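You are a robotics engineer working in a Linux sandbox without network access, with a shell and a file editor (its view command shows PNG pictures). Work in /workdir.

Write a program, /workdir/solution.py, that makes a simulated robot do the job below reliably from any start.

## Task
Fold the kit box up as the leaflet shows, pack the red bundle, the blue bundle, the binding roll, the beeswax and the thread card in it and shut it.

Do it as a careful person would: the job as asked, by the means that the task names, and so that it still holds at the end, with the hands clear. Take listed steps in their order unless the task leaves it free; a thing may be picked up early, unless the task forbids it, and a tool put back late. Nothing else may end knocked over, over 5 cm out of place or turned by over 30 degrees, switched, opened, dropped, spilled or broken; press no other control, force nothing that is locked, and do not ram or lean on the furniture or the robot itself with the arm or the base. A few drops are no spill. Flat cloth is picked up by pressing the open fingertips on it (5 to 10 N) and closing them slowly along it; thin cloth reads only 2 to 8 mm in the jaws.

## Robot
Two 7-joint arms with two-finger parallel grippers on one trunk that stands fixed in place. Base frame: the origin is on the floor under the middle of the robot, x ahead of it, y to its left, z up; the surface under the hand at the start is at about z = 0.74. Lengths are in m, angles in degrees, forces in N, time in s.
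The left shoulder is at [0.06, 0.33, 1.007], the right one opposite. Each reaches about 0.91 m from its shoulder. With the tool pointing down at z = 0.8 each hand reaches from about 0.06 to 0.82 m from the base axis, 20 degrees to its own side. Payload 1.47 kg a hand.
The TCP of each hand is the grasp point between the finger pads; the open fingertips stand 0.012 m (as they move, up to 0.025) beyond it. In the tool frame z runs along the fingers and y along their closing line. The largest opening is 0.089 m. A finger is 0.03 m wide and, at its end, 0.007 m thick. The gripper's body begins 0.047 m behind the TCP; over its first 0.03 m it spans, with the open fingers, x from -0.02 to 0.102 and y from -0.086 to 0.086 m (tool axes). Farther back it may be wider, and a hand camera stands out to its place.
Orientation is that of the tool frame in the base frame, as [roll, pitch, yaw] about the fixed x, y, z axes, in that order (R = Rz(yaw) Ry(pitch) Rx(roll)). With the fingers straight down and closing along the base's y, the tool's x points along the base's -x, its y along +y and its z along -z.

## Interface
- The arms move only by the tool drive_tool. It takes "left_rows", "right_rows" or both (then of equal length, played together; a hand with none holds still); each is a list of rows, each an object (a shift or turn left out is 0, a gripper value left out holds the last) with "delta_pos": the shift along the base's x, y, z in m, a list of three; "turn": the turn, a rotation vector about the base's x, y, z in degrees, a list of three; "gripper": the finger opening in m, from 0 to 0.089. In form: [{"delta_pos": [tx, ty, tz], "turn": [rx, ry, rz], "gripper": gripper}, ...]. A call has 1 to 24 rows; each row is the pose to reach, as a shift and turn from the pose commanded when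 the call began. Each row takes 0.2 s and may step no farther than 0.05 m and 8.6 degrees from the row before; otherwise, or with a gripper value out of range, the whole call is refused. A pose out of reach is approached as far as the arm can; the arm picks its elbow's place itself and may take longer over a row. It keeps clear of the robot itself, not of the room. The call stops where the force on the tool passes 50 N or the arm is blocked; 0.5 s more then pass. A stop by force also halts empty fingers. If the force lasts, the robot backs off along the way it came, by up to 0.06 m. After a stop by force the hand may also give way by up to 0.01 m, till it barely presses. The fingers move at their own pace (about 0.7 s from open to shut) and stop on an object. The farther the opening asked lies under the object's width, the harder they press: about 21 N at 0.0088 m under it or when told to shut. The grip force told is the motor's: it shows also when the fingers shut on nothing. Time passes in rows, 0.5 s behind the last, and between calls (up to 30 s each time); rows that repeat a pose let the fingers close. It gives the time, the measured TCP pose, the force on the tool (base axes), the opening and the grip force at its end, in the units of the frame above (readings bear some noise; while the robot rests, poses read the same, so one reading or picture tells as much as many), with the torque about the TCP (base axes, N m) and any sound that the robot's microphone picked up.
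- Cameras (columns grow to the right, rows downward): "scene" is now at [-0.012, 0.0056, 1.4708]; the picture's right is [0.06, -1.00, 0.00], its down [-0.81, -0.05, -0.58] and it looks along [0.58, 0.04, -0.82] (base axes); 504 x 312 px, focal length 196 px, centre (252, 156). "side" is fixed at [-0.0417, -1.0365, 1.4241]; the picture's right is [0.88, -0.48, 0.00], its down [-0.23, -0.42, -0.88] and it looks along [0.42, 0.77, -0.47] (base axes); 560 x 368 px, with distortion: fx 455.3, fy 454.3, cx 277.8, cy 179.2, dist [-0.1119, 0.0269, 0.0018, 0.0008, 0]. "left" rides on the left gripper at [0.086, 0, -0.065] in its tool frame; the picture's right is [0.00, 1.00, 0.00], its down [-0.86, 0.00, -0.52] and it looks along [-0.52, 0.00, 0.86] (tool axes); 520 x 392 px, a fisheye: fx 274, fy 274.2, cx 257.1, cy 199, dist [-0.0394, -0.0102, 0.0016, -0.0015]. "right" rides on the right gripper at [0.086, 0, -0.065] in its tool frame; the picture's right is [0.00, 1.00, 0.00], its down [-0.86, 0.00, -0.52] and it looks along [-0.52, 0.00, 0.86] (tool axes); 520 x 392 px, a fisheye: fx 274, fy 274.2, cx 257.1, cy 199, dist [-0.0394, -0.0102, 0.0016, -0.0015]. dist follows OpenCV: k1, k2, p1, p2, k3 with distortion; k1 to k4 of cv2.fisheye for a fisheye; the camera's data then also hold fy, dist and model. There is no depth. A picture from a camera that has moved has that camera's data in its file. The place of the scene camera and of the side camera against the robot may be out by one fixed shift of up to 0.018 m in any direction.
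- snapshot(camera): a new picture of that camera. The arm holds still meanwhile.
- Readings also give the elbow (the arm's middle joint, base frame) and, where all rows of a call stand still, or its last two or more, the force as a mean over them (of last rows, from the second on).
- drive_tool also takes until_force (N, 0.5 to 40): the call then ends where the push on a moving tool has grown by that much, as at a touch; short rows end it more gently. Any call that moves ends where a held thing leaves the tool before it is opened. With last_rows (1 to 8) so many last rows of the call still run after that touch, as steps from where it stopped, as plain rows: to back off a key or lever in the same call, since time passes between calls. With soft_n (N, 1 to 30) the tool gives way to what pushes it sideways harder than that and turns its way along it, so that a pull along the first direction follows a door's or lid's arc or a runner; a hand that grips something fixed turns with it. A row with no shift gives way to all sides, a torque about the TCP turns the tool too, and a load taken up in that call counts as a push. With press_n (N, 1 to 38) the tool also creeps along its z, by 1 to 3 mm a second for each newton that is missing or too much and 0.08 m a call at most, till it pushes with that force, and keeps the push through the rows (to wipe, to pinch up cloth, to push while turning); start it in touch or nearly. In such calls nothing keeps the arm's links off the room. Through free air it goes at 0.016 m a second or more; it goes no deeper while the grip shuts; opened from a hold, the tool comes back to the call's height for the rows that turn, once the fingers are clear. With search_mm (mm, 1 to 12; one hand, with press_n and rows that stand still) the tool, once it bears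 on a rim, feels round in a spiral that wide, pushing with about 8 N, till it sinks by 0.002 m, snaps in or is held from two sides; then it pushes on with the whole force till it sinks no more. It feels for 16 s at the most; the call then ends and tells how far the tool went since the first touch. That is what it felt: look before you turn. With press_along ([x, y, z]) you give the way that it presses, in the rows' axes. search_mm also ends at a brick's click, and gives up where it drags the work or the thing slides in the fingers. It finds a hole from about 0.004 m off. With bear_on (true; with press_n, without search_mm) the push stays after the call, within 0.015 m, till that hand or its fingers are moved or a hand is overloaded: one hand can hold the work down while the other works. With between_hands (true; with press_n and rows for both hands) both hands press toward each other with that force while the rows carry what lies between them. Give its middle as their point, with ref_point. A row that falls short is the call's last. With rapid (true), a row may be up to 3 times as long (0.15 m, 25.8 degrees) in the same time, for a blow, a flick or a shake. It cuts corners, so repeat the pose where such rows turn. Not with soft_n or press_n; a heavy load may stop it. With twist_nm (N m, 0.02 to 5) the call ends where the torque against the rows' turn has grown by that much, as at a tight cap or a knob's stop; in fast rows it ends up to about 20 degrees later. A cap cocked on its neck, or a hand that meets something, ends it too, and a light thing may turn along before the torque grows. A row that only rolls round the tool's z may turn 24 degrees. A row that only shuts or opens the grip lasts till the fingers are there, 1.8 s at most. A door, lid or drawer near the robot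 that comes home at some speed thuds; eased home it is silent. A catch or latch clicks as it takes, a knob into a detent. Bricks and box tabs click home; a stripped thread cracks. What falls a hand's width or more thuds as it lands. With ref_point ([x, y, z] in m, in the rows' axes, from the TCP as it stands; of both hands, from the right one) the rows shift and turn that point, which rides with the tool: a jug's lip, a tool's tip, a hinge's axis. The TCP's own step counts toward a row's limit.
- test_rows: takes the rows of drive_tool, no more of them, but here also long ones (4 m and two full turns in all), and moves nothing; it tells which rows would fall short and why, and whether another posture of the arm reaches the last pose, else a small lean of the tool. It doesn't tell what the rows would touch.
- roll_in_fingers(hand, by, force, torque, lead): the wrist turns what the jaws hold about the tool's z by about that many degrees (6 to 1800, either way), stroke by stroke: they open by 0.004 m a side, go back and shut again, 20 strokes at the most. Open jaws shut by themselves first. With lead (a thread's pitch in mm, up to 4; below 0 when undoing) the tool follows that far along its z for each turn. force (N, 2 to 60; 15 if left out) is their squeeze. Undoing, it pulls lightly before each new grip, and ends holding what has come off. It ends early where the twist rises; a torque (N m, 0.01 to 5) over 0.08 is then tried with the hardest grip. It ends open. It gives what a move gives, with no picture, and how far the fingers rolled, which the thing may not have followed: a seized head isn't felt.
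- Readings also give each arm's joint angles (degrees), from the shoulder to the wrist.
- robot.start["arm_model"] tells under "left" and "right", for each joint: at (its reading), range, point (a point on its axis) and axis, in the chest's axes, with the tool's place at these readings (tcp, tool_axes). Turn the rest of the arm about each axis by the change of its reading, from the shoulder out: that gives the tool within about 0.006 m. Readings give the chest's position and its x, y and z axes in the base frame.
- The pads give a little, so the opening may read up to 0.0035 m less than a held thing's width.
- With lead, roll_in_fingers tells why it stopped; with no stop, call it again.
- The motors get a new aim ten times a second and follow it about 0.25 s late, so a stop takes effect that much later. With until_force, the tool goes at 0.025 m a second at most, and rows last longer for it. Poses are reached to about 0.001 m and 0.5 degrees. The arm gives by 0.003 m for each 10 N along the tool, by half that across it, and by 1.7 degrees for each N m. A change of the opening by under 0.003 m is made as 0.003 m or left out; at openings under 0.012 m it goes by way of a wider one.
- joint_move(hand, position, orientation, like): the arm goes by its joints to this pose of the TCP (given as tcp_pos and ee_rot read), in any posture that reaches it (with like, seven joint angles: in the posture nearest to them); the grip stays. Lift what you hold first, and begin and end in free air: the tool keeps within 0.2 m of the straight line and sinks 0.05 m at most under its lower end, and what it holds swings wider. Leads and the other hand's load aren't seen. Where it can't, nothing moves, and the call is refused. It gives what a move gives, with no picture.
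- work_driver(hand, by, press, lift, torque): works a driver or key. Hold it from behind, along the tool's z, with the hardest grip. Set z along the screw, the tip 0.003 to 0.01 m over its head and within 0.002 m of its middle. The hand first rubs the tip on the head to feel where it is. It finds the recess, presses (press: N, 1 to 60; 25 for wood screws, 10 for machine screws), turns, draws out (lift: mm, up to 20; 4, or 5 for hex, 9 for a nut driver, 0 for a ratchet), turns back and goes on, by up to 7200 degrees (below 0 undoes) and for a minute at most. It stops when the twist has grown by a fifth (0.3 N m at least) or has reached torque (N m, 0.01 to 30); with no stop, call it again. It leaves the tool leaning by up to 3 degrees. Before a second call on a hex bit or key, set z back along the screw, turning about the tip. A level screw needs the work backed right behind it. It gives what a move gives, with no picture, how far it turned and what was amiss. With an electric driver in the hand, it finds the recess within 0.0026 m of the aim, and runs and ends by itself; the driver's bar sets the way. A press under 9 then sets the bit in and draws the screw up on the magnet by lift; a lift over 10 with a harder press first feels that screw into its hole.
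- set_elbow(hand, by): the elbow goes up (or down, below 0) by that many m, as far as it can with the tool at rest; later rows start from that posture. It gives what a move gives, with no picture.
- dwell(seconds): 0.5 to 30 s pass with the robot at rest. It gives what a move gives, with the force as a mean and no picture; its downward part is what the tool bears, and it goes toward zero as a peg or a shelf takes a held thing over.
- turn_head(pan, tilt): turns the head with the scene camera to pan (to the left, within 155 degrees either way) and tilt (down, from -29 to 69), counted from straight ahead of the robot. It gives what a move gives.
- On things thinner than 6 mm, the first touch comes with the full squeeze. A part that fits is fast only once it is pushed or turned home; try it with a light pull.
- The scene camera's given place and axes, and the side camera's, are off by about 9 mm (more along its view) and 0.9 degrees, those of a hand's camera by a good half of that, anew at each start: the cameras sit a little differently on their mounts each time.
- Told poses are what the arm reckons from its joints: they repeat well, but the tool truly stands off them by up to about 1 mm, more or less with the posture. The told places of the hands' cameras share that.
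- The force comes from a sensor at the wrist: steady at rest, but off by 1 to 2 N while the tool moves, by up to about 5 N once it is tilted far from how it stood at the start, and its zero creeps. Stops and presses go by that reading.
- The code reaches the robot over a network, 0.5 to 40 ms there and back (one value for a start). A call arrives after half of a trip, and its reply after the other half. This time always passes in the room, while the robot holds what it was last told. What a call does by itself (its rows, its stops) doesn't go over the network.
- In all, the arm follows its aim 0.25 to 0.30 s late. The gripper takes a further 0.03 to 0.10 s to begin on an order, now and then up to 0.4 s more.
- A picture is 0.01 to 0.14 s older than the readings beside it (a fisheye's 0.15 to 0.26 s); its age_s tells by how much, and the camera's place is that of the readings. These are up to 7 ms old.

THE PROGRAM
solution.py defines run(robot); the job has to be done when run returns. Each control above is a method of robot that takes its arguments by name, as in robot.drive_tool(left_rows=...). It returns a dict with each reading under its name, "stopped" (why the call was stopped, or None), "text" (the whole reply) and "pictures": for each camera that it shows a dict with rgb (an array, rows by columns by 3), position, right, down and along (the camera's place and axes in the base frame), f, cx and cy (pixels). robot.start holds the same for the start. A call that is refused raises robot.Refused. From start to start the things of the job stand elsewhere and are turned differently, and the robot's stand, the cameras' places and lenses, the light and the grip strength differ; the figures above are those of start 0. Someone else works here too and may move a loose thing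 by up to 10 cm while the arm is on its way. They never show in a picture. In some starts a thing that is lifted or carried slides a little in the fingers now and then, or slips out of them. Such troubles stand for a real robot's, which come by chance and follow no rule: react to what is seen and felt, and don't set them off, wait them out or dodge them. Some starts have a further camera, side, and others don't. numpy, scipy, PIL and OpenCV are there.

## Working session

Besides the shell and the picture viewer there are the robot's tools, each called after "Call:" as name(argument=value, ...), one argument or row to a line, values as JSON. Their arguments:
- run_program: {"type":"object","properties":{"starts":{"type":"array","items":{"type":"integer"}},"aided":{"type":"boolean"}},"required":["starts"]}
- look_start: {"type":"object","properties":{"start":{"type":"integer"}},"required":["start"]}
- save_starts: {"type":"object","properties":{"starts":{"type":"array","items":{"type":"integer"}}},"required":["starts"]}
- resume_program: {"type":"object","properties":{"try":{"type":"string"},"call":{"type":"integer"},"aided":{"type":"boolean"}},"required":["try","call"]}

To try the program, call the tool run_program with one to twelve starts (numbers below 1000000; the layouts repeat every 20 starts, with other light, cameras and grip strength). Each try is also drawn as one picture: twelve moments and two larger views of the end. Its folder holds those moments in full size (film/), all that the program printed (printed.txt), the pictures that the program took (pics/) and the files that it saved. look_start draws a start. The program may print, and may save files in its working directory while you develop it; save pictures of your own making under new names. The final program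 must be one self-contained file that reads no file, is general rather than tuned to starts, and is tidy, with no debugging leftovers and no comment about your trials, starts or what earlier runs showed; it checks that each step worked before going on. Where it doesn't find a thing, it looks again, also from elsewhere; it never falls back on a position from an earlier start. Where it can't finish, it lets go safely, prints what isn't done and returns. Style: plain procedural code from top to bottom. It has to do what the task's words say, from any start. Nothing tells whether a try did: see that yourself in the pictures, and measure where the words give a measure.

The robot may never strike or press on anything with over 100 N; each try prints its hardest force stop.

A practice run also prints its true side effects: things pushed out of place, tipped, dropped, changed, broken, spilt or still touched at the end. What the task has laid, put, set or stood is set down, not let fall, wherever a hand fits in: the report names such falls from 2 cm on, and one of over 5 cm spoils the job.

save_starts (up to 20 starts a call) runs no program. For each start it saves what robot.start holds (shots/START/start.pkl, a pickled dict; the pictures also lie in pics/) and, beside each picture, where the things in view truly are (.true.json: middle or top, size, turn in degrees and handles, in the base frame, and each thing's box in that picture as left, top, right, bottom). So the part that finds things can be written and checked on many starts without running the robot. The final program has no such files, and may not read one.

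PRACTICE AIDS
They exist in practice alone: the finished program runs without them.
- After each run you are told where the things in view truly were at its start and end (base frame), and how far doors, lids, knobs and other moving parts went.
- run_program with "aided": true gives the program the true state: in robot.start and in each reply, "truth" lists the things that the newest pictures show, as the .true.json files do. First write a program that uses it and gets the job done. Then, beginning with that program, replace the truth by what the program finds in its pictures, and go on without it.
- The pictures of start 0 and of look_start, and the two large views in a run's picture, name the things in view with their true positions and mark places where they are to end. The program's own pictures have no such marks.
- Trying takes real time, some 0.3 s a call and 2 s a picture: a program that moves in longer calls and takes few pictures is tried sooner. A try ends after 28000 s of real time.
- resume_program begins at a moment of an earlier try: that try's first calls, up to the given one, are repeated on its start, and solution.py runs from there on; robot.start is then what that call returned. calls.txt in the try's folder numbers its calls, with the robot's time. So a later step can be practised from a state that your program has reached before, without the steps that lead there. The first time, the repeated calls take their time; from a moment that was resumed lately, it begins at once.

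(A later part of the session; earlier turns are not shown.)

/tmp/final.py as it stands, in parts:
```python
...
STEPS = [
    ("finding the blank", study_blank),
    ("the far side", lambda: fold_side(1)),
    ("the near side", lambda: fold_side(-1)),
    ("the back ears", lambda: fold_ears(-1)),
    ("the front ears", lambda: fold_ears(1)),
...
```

```bash
cd /workdir && python3 dev/final.py && wc -l solution.py && grep -n "dev_\|DEV_\|truth\|open(\|pickle" solution.py; sed -n 1,330p solution.py
```

```text
unused globals set()
undefined set()
lines 1595 longest 148
1595 solution.py
import math
import re
from itertools import product
from types import SimpleNamespace

import cv2
import numpy as np
from scipy.ndimage import map_coordinates
from scipy.optimize import least_squares
from scipy.spatial.transform import Rotation

HANDS = ("left", "right")
SHOULDER = {"left": np.array([0.06, 0.33]), "right": np.array([0.06, -0.33])}
SHOULDER_HEIGHT = 1.007
OUTWARD = {"left": 1, "right": -1}
WIDE = 0.089            # largest opening of the fingers
FINGER = 0.007          # thickness of a fingertip
UP = np.array([0.0, 0.0, 1.0])

# What is known of the robot, the table and the box; filled in as the job goes on.
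rig = SimpleNamespace()
table = SimpleNamespace()
box = SimpleNamespace()


class Setback(Exception):
    """A step did not turn out as it should."""


# ---------------------------------------------------------------- small maths

def vec(*values):
    return np.array(values, float)


def sin(degrees):
    return np.sin(np.radians(degrees))


def cos(degrees):
    return np.cos(np.radians(degrees))


def wrap(degrees, period=360.0):
    return (degrees + period / 2) % period - period / 2


def heading(direction):
    return math.degrees(math.atan2(direction[1], direction[0]))


def toward(degrees):
    return vec(cos(degrees), sin(degrees))


def turned(rotation_vector):
    return Rotation.from_rotvec(rotation_vector, degrees=True).as_matrix()


def turn_of(matrix):
    return Rotation.from_matrix(matrix).as_rotvec(degrees=True)


# ---------------------------------------------------------------- moving the hands
# A hand's pose is seven numbers: the point midway between the fingertips' ends (x, y, z),
# the heading of its camera side, the lean of the hand's top toward x and y, and the opening.

def finger_reach(opening):
    """How far the fingertips stand beyond the TCP."""
    return math.sqrt(0.055 ** 2 - ((opening - 0.018) / 2) ** 2) - 0.0296


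def tool_frame(pose):
    axes = turned([-pose[5], pose[4], 0]) @ turned([0, 0, pose[3]]) @ np.diag([1.0, -1.0, -1.0])
    return pose[:3] - axes[:, 2] * finger_reach(pose[6]), axes


def unwound(hand, pose):
    """The same pose with its heading counted within the wrist's range."""
    pose = np.array(pose, float)
    outward = heading(pose[:2] - SHOULDER[hand])
    pose[3] = outward + wrap(pose[3] - outward)
    return pose


def spare_reach(hand, pose):
    """How much farther the arm could stretch from this pose."""
    tcp, axes = tool_frame(pose)
    wrist = tcp - 0.247 * axes[:, 2] - np.r_[SHOULDER[hand], SHOULDER_HEIGHT]
    along = wrist @ axes[:, 2]
    return 0.638 - math.hypot(np.linalg.norm(wrist - along * axes[:, 2]) - 0.076, along)


def within_reach(hand, pose):
    """The same pose, leaning toward the shoulder as far as the arm's length asks for."""
    pose = unwound(hand, pose)
    for _ in range(40):
        if spare_reach(hand, pose) >= 0:
            break
        pose[4:6] += toward(heading(SHOULDER[hand] - pose[:2]))
    return pose


def measured(hand):
    """The hand's pose by the latest readings."""
    axes = Rotation.from_euler("xyz", rig.reading[hand + "_ee_rot"], degrees=True).as_matrix()
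    tilt = math.degrees(math.acos(min(1.0, -axes[2, 2])))
    lean = tilt * toward(heading(-axes[:, 2]))
    bearing = heading(turned([lean[1], -lean[0], 0]) @ axes[:, 0])
    opening = rig.goal[hand][6]
    tip = np.array(rig.reading[hand + "_tcp_pos"]) + axes[:, 2] * finger_reach(opening)
    return np.r_[tip, rig.goal[hand][3] + wrap(bearing - rig.goal[hand][3]), lean, opening]


def force(hand):
    """The force on the hand, less what it read when it was last free."""
    reading = rig.reading.get(hand + "_mean force", rig.reading[hand + "_force"])
    return np.array(reading) - rig.tare[hand]


def tare(hand):
    wait(0.5)
    rig.tare[hand] = rig.tare[hand] + force(hand)


def wait(seconds):
    rig.reading = rig.robot.dwell(seconds=seconds)


def play(ways, again=3, **options):
    """Play a list of poses for one hand or both, one a row. Returns why it stopped short, or None."""
    count = max(map(len, ways.values()))
    ways = {hand: way + way[-1:] * (count - len(way)) for hand, way in ways.items()}
    for first in range(0, count, 24):
        rows = {}
        for hand, way in ways.items():
            p0, r0 = tool_frame(rig.goal[hand])
            rows[hand + "_rows"] = batch = []
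            for pose in way[first:first + 24]:
                p1, r1 = tool_frame(pose)
                batch.append({"delta_pos": (p1 - p0).tolist(), "turn": turn_of(r1 @ r0.T).tolist()})
                if pose[6] != rig.goal[hand][6]:
                    batch[-1]["gripper"] = float(np.clip(pose[6], 0, WIDE))
                rig.goal[hand] = pose
        rig.reading = rig.robot.drive_tool(**rows, **options)
        rig.clicks += rig.reading["text"].count("click")
        why = rig.reading["stopped"] or ("out of reach" if "out of reach" in rig.reading["text"] else None)
        if why or "press_n" in options:
            for hand in ways:
                rig.goal[hand] = measured(hand)
        if why:
            parted = re.search(r"row (\d+).*left the tool", why)
            if parted and rig.holding and rig.holding[0] in ways:
                raise Setback(f"the {rig.holding[1]} slipped out of the fingers")
            if not parted or not again:
                return why.split(";")[0]
            # Card that comes away from fingers that only bore on it is no reason to stop.
            rest = first + int(parted[1]) - 1
            return play({hand: stepped(rig.goal[hand], way[rest:]) for hand, way in ways.items()}, again - 1, **options)
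    return None


def stepped(last, poses, step=0.04, spin=8.0):
    """The poses, with as many put in between as the rows' limits ask for."""
    way = []
    for pose in poses:
        swing = abs(pose[3] - last[3]) + np.linalg.norm(pose[4:6] - last[4:6])
        span = max(np.linalg.norm(tool_frame(pose)[0] - tool_frame(last)[0]), np.linalg.norm(pose[:3] - last[:3]))
        count = max(1, math.ceil(max(span / step, swing / spin) - 1e-6))
        way += [last + (pose - last) * k / count for k in range(1, count)] + [pose]
        last = pose
    return way


def follow(hand, poses, step=0.04, **options):
    """Take the hand through the poses. Returns why it stopped short, or None."""
    return play({hand: stepped(rig.goal[hand], poses, step)}, **options)


def move_both(*stations):
    """Take both hands at once through these stations, each a pose for each hand."""
    ways = {hand: [] for hand in HANDS}
    for station in stations:
        for hand, way in ways.items():
            way += stepped((way or [rig.goal[hand]])[-1], [within_reach(hand, station[hand])])
        count = max(map(len, ways.values()))
        for way in ways.values():
            way += way[-1:] * (count - len(way))
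    why = play(ways)
    if why:
        raise Setback(f"the hands stopped short ({why})")


def shift(hand, by, **options):
    return follow(hand, [moved(rig.goal[hand], by)], **options)


def move(hand, poses, **options):
    """Like follow, for motions that must not stop short."""
    why = follow(hand, [within_reach(hand, pose) for pose in poses], **options)
    if why:
        raise Setback(f"the {hand} hand stopped short ({why})")


def at_height(pose, height):
    return np.r_[pose[:2], table.top + height, pose[3:]]


def square_up(hand, slack=30):
    """In free air, bring the elbow back over the line from the shoulder to the hand if it has swung away from there."""
    joints = rig.reading[hand + "_joint angles"]
    if abs(joints[2]) < slack:
        return
    lift(hand, np.clip(rig.goal[hand][2] - table.top + 0.05 * (abs(joints[2]) > 50), 0.12, 0.28))
    outward = heading(rig.goal[hand][:2] - SHOULDER[hand])
    upright = vec(-OUTWARD[hand] * outward, 15, 0, joints[3], 0, joints[5], OUTWARD[hand] * (rig.goal[hand][3] - outward))
    tcp, axes = tool_frame(rig.goal[hand])
    try:
        rig.reading = rig.robot.joint_move(hand=hand, position=tcp.tolist(), like=upright.tolist(),
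                                           orientation=Rotation.from_matrix(axes).as_euler("xyz", degrees=True).tolist())
    except rig.robot.Refused:
        return
    rig.goal[hand] = measured(hand)


def other(hand):
    return HANDS[hand == "left"]


def raised(pose, height):
    return at_height(pose, max(height, pose[2] - table.top))


def moved(pose, by):
    return pose + np.r_[by, np.zeros(7 - len(by))]


def opened(pose, opening):
    return np.r_[pose[:6], opening]


def lift(hand, height):
    """Raise the hand into free air, where its measured pose is the commanded one again; aside if it can't go straight up."""
    for aside in (0, 0, 0.03, 0.05, 0.05):
        if rig.goal[hand][2] > table.top + height - 0.004:
            return
        follow(hand, [within_reach(hand, moved(raised(rig.goal[hand], height), (0, aside * OUTWARD[hand])))] * 2)
        rig.goal[hand] = measured(hand)
    raise Setback(f"the {hand} hand cannot rise")


def bring_both(poses):
    """Take both hands to these poses, keeping them high and well apart on the way."""
    for hand in HANDS:
        lift(hand, box.headroom)
    move_both(*({hand: moved(raised(station[hand], box.headroom), (0, 0.12 * OUTWARD[hand])) for hand in HANDS}
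                for station in (rig.goal, poses)))
    for hand in HANDS:
        square_up(hand)
    move_both({hand: raised(poses[hand], box.headroom) for hand in HANDS}, poses)


def touch_down(hand, depth, push=3.0):
    """Lower the hand gently until it feels a touch twice at one height. Returns whether it did."""
    tare(hand)
    start, last = rig.goal[hand], np.inf
    while follow(hand, [moved(start, -depth * UP)], 0.003, until_force=push):
        height = rig.goal[hand][2]
        rig.goal[hand] = np.r_[start[:2], height, start[3:]]
        if height > last - 0.0015:
            return True
        last = height
    return False


def bear_down(hand, push):
    """Press straight down with this force and keep pressing."""
    ease = np.zeros(3)
    for _ in range(3):
        follow(hand, [moved(rig.goal[hand], ease)] * 5, press_n=push, press_along=[0, 0, -1], bear_on=True)
        ease = force(hand) * vec(0.0003, 0.0003, 0)
        if np.linalg.norm(ease) < 0.0008 and force(hand)[2] > 0.8 * push:
            return


# ---------------------------------------------------------------- the box's own frame
# u runs away from the robot along the front crease, v toward the front wall, and heights count
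# from the table. With the lid on the left the frame is a mirror image and the hands change roles.

def box_axes():
    return np.c_[toward(box.turn), box.mirror * toward(box.turn + 90)]


def at(place, bearing, lean=(0, 0), opening=0.0):
    """A hand's pose, given in the box's frame."""
    axes = box_axes()
    return np.r_[box.middle + axes @ place[:2], table.top + place[2],
                 box.turn + box.mirror * bearing, axes @ lean, opening]


def own_side(hand):
    """+1 for the hand on the front wall's side of the box, -1 for the other."""
    return 1 if hand == box.front_hand else -1


def in_base(direction):
    return np.r_[box_axes() @ direction[:2], direction[2] if len(direction) > 2 else 0.0]


# ---------------------------------------------------------------- pictures
UNSEEN, OTHER, MAT, CARD, WHITE, RED, BLUE, YELLOW, ORANGE, PURPLE = range(10)
BLOOM = 0.5                     # pixels by which bright card spreads over the darker mat
MAT_TINT = vec(-0.26, 0.23)     # log(red / green) and log(blue / green) of the table's mat


def as_view(hand, shot):
    """A hand camera's picture with its pixels sorted by colour; the mat serves as the white balance."""
    rgb = cv2.GaussianBlur(shot["rgb"].astype(np.float32), (0, 0), 0.7) + 4
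    tint = np.log(rgb[..., ::2] / rgb[..., 1:2])
    mat = (tint[..., 0] < -0.12) & (tint[..., 1] > 0.1) & (rgb[..., 2] > 60)
    if mat.mean() > 0.04:
        rig.balance[hand] = np.median(tint[mat], axis=0) - MAT_TINT, np.median(rgb[mat][:, 1])
    cast, level = rig.balance[hand]
    red, blue = np.moveaxis(tint - cast, 2, 0)
    light = rgb.max(axis=2) / level
    rows, columns = np.indices(light.shape)
    rules = {
        UNSEEN: (light < 0.3) | (rows > 335) | (np.hypot(rows - shot["cy"], columns - shot["cx"]) > 0.93 * shot["f"]),
        RED: (red > 0.55) & (abs(blue) < 0.3 * red),
        PURPLE: (red > 0.08) & (blue > 0.35),
```

```bash
cd /workdir && sleep 3 && sed -n 330,650p solution.py
```

```text
        PURPLE: (red > 0.08) & (blue > 0.35),
        BLUE: (red < -0.1) & (blue > -red) & (blue > np.interp(light, (0.9, 1.4, 1.9), (0.45, 0.33, 0.22))) & (light > 0.75),
        MAT: (red < -0.05) & (blue > 0.03) & (blue - red > 0.14),
        WHITE: (abs(red) < 0.13) & (abs(blue) < 0.17) & (light > 1.25),
        YELLOW: (red > -0.17) & (blue < -0.3) & (blue < -4.2 * red),
        ORANGE: (red > 0.12) & (blue < -0.52) & (light > 1.15),
        CARD: (red > 0.085) & (blue < -0.17),
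    }
    return SimpleNamespace(hand=hand, shot=shot, warmth=rgb[..., 0] - rgb[..., 2], green=rgb[..., 1],
                           colour=np.select(list(rules.values()), list(rules), OTHER).astype(np.uint8))


def look(*hands):
    """Let the arms come to rest and take a picture with each of these hands."""
    wait(0.6)
    for hand in hands:
        rig.goal[hand] = measured(hand)
    return [as_view(hand, rig.robot.snapshot(camera=hand)["pictures"][hand]) for hand in hands]


def camera_frame(view):
    """The camera's place and axes, corrected for how it truly sits on its mount."""
    axes = np.c_[view.shot["right"], view.shot["down"], view.shot["along"]]
    mount = rig.mount[view.hand]
    return view.shot["position"] + axes @ mount[:3], axes @ turned(mount[3:])


def project(view, points):
    """The pixels at which a fisheye picture shows these points."""
    place, axes = camera_frame(view)
    local = (points - place) @ axes
    aside = np.hypot(local[..., 0], local[..., 1]) + 1e-9
    angle = np.minimum(np.arctan2(aside, local[..., 2]), 1.4)
    stretch = angle * np.polyval(np.r_[view.shot["dist"][::-1], 1], angle ** 2) / aside
    return local[..., :2] * stretch[..., None] * (view.shot["f"], view.shot["fy"]) + (view.shot["cx"], view.shot["cy"])


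def sample(image, pixels, order=0):
    return map_coordinates(image, [pixels[..., 1], pixels[..., 0]], order=order)


def grid(low, high, step):
    return np.stack(np.meshgrid(*(np.arange(a, b, step) for a, b in zip(low, high)), indexing="ij"), axis=-1)


def from_above(view, places, height):
    """The colours that the picture shows at these places of a level plane."""
    return sample(view.colour, project(view, np.dstack([places, np.full(places.shape[:2], table.top + height)])))


def rated(colours, ratings, otherwise):
    """A number for each colour; what is unseen counts for nothing."""
    values = np.full(PURPLE + 1, otherwise, np.float32)
    values[[UNSEEN, *ratings]] = [0, *ratings.values()]
    return values[colours]


def spun(points, degrees):
    return points @ turned([0, 0, degrees])[:2, :2].T


def rectangle(length, width):
    return vec((1, 1), (-1, 1), (-1, -1), (1, -1)) * (length / 2, width / 2)


def best_match(places, layers, turns, margin):
    """Where and how turned a shape best covers high ratings and has low ones round it.

    Each layer is a map of ratings over `places` and the shape's polygons. Returns the score, the place and the turn.
    """
    step = places[1, 0, 0] - places[0, 0, 0]
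    best = -np.inf, None, None
    for turn in turns:
        scores = 0
        for ratings, polygons in layers:
            half = math.ceil((max(np.linalg.norm(p, axis=1).max() for p in polygons) + margin) / step) + 1
            fine = np.zeros((6 * half + 3,) * 2, np.uint8)
            for polygon in polygons:
                cv2.fillPoly(fine, [np.round((spun(polygon, turn)[:, ::-1] / step + half) * 48 + 16).astype(np.int32)], 1, shift=4)
            ring = (cv2.distanceTransform(1 - fine, cv2.DIST_L2, 3) < 3 * margin / step) & (fine == 0)
            stencil = 9 * cv2.resize(fine / fine.sum() - ring / ring.sum(), (2 * half + 1,) * 2, interpolation=cv2.INTER_AREA)
            scores = scores + cv2.filter2D(ratings, -1, stencil, borderType=cv2.BORDER_CONSTANT)
        peak = np.unravel_index(scores.argmax(), scores.shape)
        if scores[peak] > best[0]:
            best = float(scores[peak]), places[peak], float(turn)
    return best


# ---------------------------------------------------------------- the table, the leaflet and the loose things
LEAFLET = vec(0.193, 0.42, 0.265)   # depth, width and height of its sloping stand

# The outlines have the direction in which the fingers close as their x; `period` is the turn after which they look the same,
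# and `trim` are the colours of their labels and rims.
THINGS = {
    "red bundle": SimpleNamespace(colour=RED, outline=rectangle(0.048, 0.09), height=0.018, period=180, trim=[WHITE]),
    "blue bundle": SimpleNamespace(colour=BLUE, outline=rectangle(0.048, 0.09), height=0.018, period=180, trim=[WHITE]),
    "binding roll": SimpleNamespace(colour=YELLOW, outline=0.0242 * toward(np.arange(7.5, 360, 15)).T, height=0.02, period=15, trim=[]),
    "beeswax": SimpleNamespace(colour=ORANGE, outline=0.025 * toward(np.arange(30, 360, 60)).T, height=0.018, period=60, trim=[WHITE]),
    "thread card": SimpleNamespace(colour=PURPLE, outline=rectangle(0.044, 0.056), height=0.016, period=180, trim=[WHITE, OTHER]),
}


def find_table(views):
    """Measure where the mat ends on all four sides."""
    places = grid((0.1, -1.0), (1.2, 1.1), 0.004)
    seen = np.array([from_above(view, places, 0) for view in views])
    votes = rated(seen, {MAT: 1, YELLOW: 0, WHITE: 0, CARD: -0.1}, -1).sum(axis=0).clip(-1, 1)
    xs, ys = places[:, 0, 0], places[0, :, 1]
    tally = np.cumsum(votes[:, abs(ys - 0.07) < 0.55].sum(axis=1))
    table.edge, table.back = xs[tally[xs < 0.7].argmin()], xs[tally.argmax()]
    tally = np.cumsum(votes[abs(xs - table.edge - 0.17) < 0.13].sum(axis=0))
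    table.right, table.left = ys[tally[ys < 0].argmin()], ys[tally.argmax()]


def find_leaflet(views):
    """Measure where the leaflet stands, by the line on which it meets the mat."""
    places = grid((table.edge + 0.2, table.right), (table.back - 0.03, table.left), 0.005)
    seen = np.array([from_above(view, places, 0) for view in views])
    ratings = np.where((seen == MAT).any(axis=0), -1, (seen == WHITE).any(axis=0)).astype(np.float32)
    foot = rectangle(0.08, LEAFLET[1]) + (0.04, 0)
    score, place, turn = best_match(places, [(ratings, [foot])], np.arange(-30, 31, 2), 0.02)
    if score > 0.35:
        table.leaflet = SimpleNamespace(place=place + toward(turn) * LEAFLET[0] / 2, turn=turn)


def spot(view, name, low, high, tumbled=False):
    """Look for a thing within a rectangle of the table, lying flat or else on edge. Returns the match's score, its place and its turn."""
    thing = THINGS[name]
    outline, height, period = thing.outline, thing.height * 0.7, thing.period
    if tumbled:
        outline, height, period = rectangle(thing.height, 1.8 * outline[:, 1].max()), 0.042, 180

    def match(places, turns):
        colours = from_above(view, places, height)
        step = places[1, 0, 0] - places[0, 0, 0]
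        disc = cv2.getStructuringElement(cv2.MORPH_ELLIPSE, (2 * round(0.014 / step) + 1,) * 2)
        own = (colours == thing.colour) & ((places > (table.edge + 0.05 * tumbled, table.right)) & (places < (table.back, table.left))).all(axis=2)
        if thing.trim:
            near = cv2.dilate(own.astype(np.uint8), disc)
            own = (cv2.erode(near, disc) > 0) | (near > 0) & np.isin(colours, thing.trim)
        ratings = np.where(own, 1, rated(colours, {}, -1))
        return best_match(places, [(ratings, [outline])], turns, 0.007)
    _, place, turn = match(grid(low, high, 0.004), np.arange(0, period, 15))
    return match(grid(place - 0.07, place + 0.07, 0.001), turn + np.arange(-16, 17, 2) * (period > 15))


def find_thing(views, name, low, high, sure=1.0):
    """Note where and how a thing lies, if one of the pictures shows it within this rectangle. Returns whether one does."""
    thing = THINGS[name]
    low, high = np.maximum(low, (table.edge, table.right)), np.minimum(high, (table.back, table.left))
    for tumbled in (False, True)[:1 + thing.fell]:
        score, place, turn = max((spot(view, name, low, high, tumbled) for view in views), key=lambda match: match[0])
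        if score > sure - 0.3 * tumbled:
            thing.place, thing.turn, thing.tumbled = place, turn, tumbled
            return True
    return False


# ---------------------------------------------------------------- the blank, panel by panel

def panel(parent, out, crease, corners, symmetric=False):
    """A panel that hangs on `parent` by a crease that far along `out`; lengths are given in mm."""
    corners = vec(*corners) / 1000
    if symmetric:
        corners = np.r_[corners, corners[::-1] * (-1, 1)]
    points, runs = [], []
    for a, b in zip(corners, np.roll(corners, -1, axis=0)):
        count = math.ceil(np.linalg.norm(b - a) / 0.006)
        points += [a + (b - a) * (k + 0.5) / count for k in range(count)]
        runs += [(b - a) / np.linalg.norm(b - a)] * count
    rim = np.concatenate([np.linspace(a, b, 6)[:-1] for a, b in zip(corners, np.roll(corners, -1, axis=0))])
    return SimpleNamespace(parent=parent, out=vec(*out, 0), crease=crease / 1000, rim=rim, points=vec(*points), runs=vec(*runs))


BOARD = 0.003           # thickness of the card
SIDES = {1: "far", -1: "near"}
FRONT = ("front wall", "wall top", "inner wall")
PANELS = {
    "floor": panel(None, (0, 0), 0, [(91.5, -96.6), (91.5, 96.6)], True),
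    "front wall": panel("floor", (0, 1), 96.6, [(93.5, 96.6), (93.5, 144.6)], True),
    "wall top": panel("front wall", (0, 1), 144.6, [(89.3, 144.6), (89.3, 151.3)], True),
    "inner wall": panel("wall top", (0, 1), 151.3, [(89.3, 151.3), (87, 198), (67, 198), (66, 200.8), (35, 200.8), (34, 198)], True),
    "back wall": panel("floor", (0, -1), 96.6, [(91.5, -96.6), (91.5, -144.6)], True),
    "lid": panel("back wall", (0, -1), 144.6, [(87, -144.6), (87, -327.6)], True),
    "flap": panel("lid", (0, -1), 327.6, [(81.5, -327.6), (71, -366)], True),
}
for sign, word in SIDES.items():
    for part, hangs_on, way_out, distance, shape in (
            ("side", "floor", (sign, 0), 91.5, [(91.5, -94.5), (140, -94.5), (140, 94.5), (91.5, 94.5)]),
            ("front ear", word + " side", (0, 1), 93.2, [(95.8, 93.2), (138, 93.2), (138, 135), (127.5, 153.6), (95.8, 153.6)]),
            ("back ear", word + " side", (0, -1), 93.2, [(94.5, -93.2), (137.5, -93.2), (137, -130), (127, -148.5), (94.5, -148.5)]),
            ("wing", "lid", (sign, 0), 87, [(87, -150), (98.5, -154), (109, -164), (118, -177.5), (126, -192), (126, -305), (87, -320)])):
        PANELS[f"{word} {part}"] = panel(hangs_on, way_out, distance, [(sign * u, v) for u, v in shape])


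def panel_frames():
    """For each panel the matrix and the shift that take a point of the flat blank to where it is now."""
    level = np.eye(3)
    level[:2, :2] = box_axes()
    frames = {"floor": (level, np.r_[box.middle, table.top + BOARD / 2])}
    for name, part in list(PANELS.items())[1:]:
        axes, origin = frames[part.parent]
        bend, crease = turned(np.cross(part.out, UP) * box.folds[name]), part.out * part.crease
        frames[name] = axes @ bend, origin + axes @ (crease - bend @ crease)
    return frames


def placed(frame, flat, face=0.0):
    return flat @ frame[0][:, :2].T + frame[0][:, 2] * face * BOARD / 2 + frame[1]


def outline_points(view):
    """The points of the panels' edges that should stand out against the table in this picture.

    Returns their panels' numbers, their places on the flat blank, their pixels and their outward normals.
    """
    frames = panel_frames()
    covered = np.zeros(view.colour.shape, np.uint8)
    found = []
    for number, (name, part) in enumerate(PANELS.items()):
        for face in (-1, 1):
            cv2.fillPoly(covered, [np.round(16 * project(view, placed(frames[name], part.rim, face))).astype(np.int32)], 1, shift=4)
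        lower, upper = (project(view, placed(frames[name], part.points, face)) for face in (-1, 1))
        along = project(view, placed(frames[name], part.points + 0.001 * part.runs, 1)) - upper
        for normal in (along[:, ::-1] * (1, -1), along[:, ::-1] * (-1, 1)):
            normal = normal / (np.linalg.norm(normal, axis=1, keepdims=True) + 1e-9)
            face = np.sign(((upper - lower) * normal).sum(axis=1, keepdims=True))
            found.append(np.c_[np.full(len(face), number), part.points, face * BOARD / 2, np.where(face > 0, upper, lower), normal])
    found = np.concatenate(found)
    pixels, normals = found[:, 4:6], found[:, 6:]
    found = found[(sample(view.colour, pixels + 4 * normals) != UNSEEN) & (sample(view.colour, pixels - 4 * normals) != UNSEEN)
                  & (sum(sample(covered, pixels + gap * normals) for gap in (2.5, 5)) == 0)]
    return found[:, 0].astype(int), found[:, 1:4], found[:, 4:6], found[:, 6:]


def nearest_edges(view, pixels, normals, reach):
    """How far along each normal the picture changes from card to mat or tape; NaN where it doesn't within reach."""
    offsets = np.arange(-reach - 3, reach + 3.1, 0.25)
    line = pixels[:, None] + offsets[:, None] * normals[:, None]
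    warmth, green, colour = sample(view.warmth, line, 1), sample(view.green, line, 1), sample(view.colour, line)
    to_mat = (warmth[:, 8:-16] - warmth[:, 16:-8]) * (colour[:, 24:] == MAT)
    to_tape = (green[:, 16:-8] - green[:, 8:-16]) * (colour[:, 24:] == YELLOW)
    step = (to_mat + 2 * to_tape) * np.isin(colour[:, :-24], (CARD, ORANGE))
    best = np.arange(len(step)), step.argmax(axis=1)
    return np.where(step[best] > 12, offsets[12:-12][best[1]] - BLOOM * np.sign(to_mat[best] - to_tape[best]), np.nan)


def fit_box(views, loose=(), calibrate=False, leeway=3):
    """Fit the box's place, the angles of the `loose` folds and, if asked, the cameras' mounts to the outline in the pictures.

    Returns whether the pictures bear the result out to within `leeway` pixels.
    """
    def take(change):
        values = start + change * doubt
        box.middle, box.turn = values[:2], values[2]
        box.folds.update(zip(loose, values[3:]))
        if calibrate:
            rig.mount = dict(zip(HANDS, values[-12:].reshape(2, 6)))

    def misses(change):
        take(change)
        axes, origins = map(np.array, zip(*panel_frames().values()))
        return np.concatenate([((project(view, np.einsum("nij,nj->ni", axes[number], flat) + origins[number]) - pixels) * normals).sum(axis=1)
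                               for view, number, flat, pixels, normals in matches] + [change])
    start = np.r_[box.middle, box.turn, [box.folds[name] for name in loose], np.ravel([rig.mount[hand] for hand in HANDS] * calibrate)]
    doubt = np.r_[0.004, 0.004, 1.5, [8.0] * len(loose), ([0.003] * 3 + [0.4] * 3) * 2 * calibrate]
    change = np.zeros(len(start))
    for reach in (20, 12, 6, 3):
        matches = []
        for view in views:
            number, flat, pixels, normals = outline_points(view)
            offset = nearest_edges(view, pixels, normals, reach)
            kept = np.isfinite(offset)
            matches.append((view, number[kept], flat[kept], (pixels + offset[:, None] * normals)[kept], normals[kept]))
        change = least_squares(misses, change, loss="soft_l1", f_scale=0.7, max_nfev=12).x
        take(change)
    right, wrong = outline_agreement(views, leeway)
    if right >= 20 and wrong <= 0.12 * right:
        return True
    take(0.0)
    return False


def outline_agreement(views, leeway=3):
    """At how many points the pictures bear the box's outline out, and at how many they show the mat within it."""
    right = wrong = 0
    for view in views:
        _, _, pixels, normals = outline_points(view)
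        inside, outside = (sample(view.colour, pixels + gap * normals) for gap in (-leeway, leeway))
        right += np.sum(np.isin(inside, (CARD, ORANGE)) & np.isin(outside, (MAT, YELLOW)))
        wrong += np.sum(inside == MAT)
    return right, wrong


def guess_folds(views):
    """Take that one of the guesses at the folds with which the outline agrees best."""
    def agreement(guess):
        box.folds.update(guess)
        return np.subtract(*outline_agreement(views))
    box.folds.update(max(box.guesses, key=agreement, default={}))


def search_box(views, turns):
    """Search the whole table for the box, folded as it is now and turned from where it was by one of `turns`."""
    places = grid((0.1, -0.7), (1.0, 0.8), 0.006)
    frames = panel_frames()
    layers = []
    for view in views:
        eye = camera_frame(view)[0]
        rims = [placed(frames[name], part.rim) - eye for name, part in PANELS.items()]
        shadows = [eye[:2] + rim[:, :2] * ((table.top - eye[2]) / np.minimum(rim[:, 2:], -0.1)) - box.middle for rim in rims]
        layers.append((rated(from_above(view, places, 0), {CARD: 1, MAT: -1}, 0), shadows))
    _, box.middle, turn = best_match(places, layers, turns, 0.02)
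    box.turn = wrap(box.turn + turn)


# ---------------------------------------------------------------- room for the hands
GRIP_HEIGHT = 0.005     # of the fingertips over the underside of a thing that they hold
LAYER = 0.022           # how high the things reach when they lie flat
LOOK_HEIGHT = 0.13
CARRY_HEIGHT = 0.07
```

```bash
cd /workdir && python3 - <<'E'
p='dev/src/10_motion.py'; s=open(p).read()
assert s.startswith('import math')
s='''"""Fold the kit box from its flat blank, pack the five things in it and shut it.

The hands' cameras find the blank, the leaflet and the things, and measure each fold after it is made.
Every step is tried again after a setback; the steps themselves are listed in STEPS at the end.
"""
'''+s
open(p,'w').write(s)
E
python3 dev/final.py && head -8 solution.py && cp solution.py dev/final_077.py && rm -rf /tmp/src_077 && cp -r dev/src /tmp/src_077 && python3 -m py_compile solution.py
```

```text
unused globals set()
undefined set()
lines 1600 longest 148
"""Fold the kit box from its flat blank, pack the five things in it and shut it.

The hands' cameras find the blank, the leaflet and the things, and measure each fold after it is made.
Every step is tried again after a setback; the steps themselves are listed in STEPS at the end.
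"""
import math
import re
from itertools import product
```

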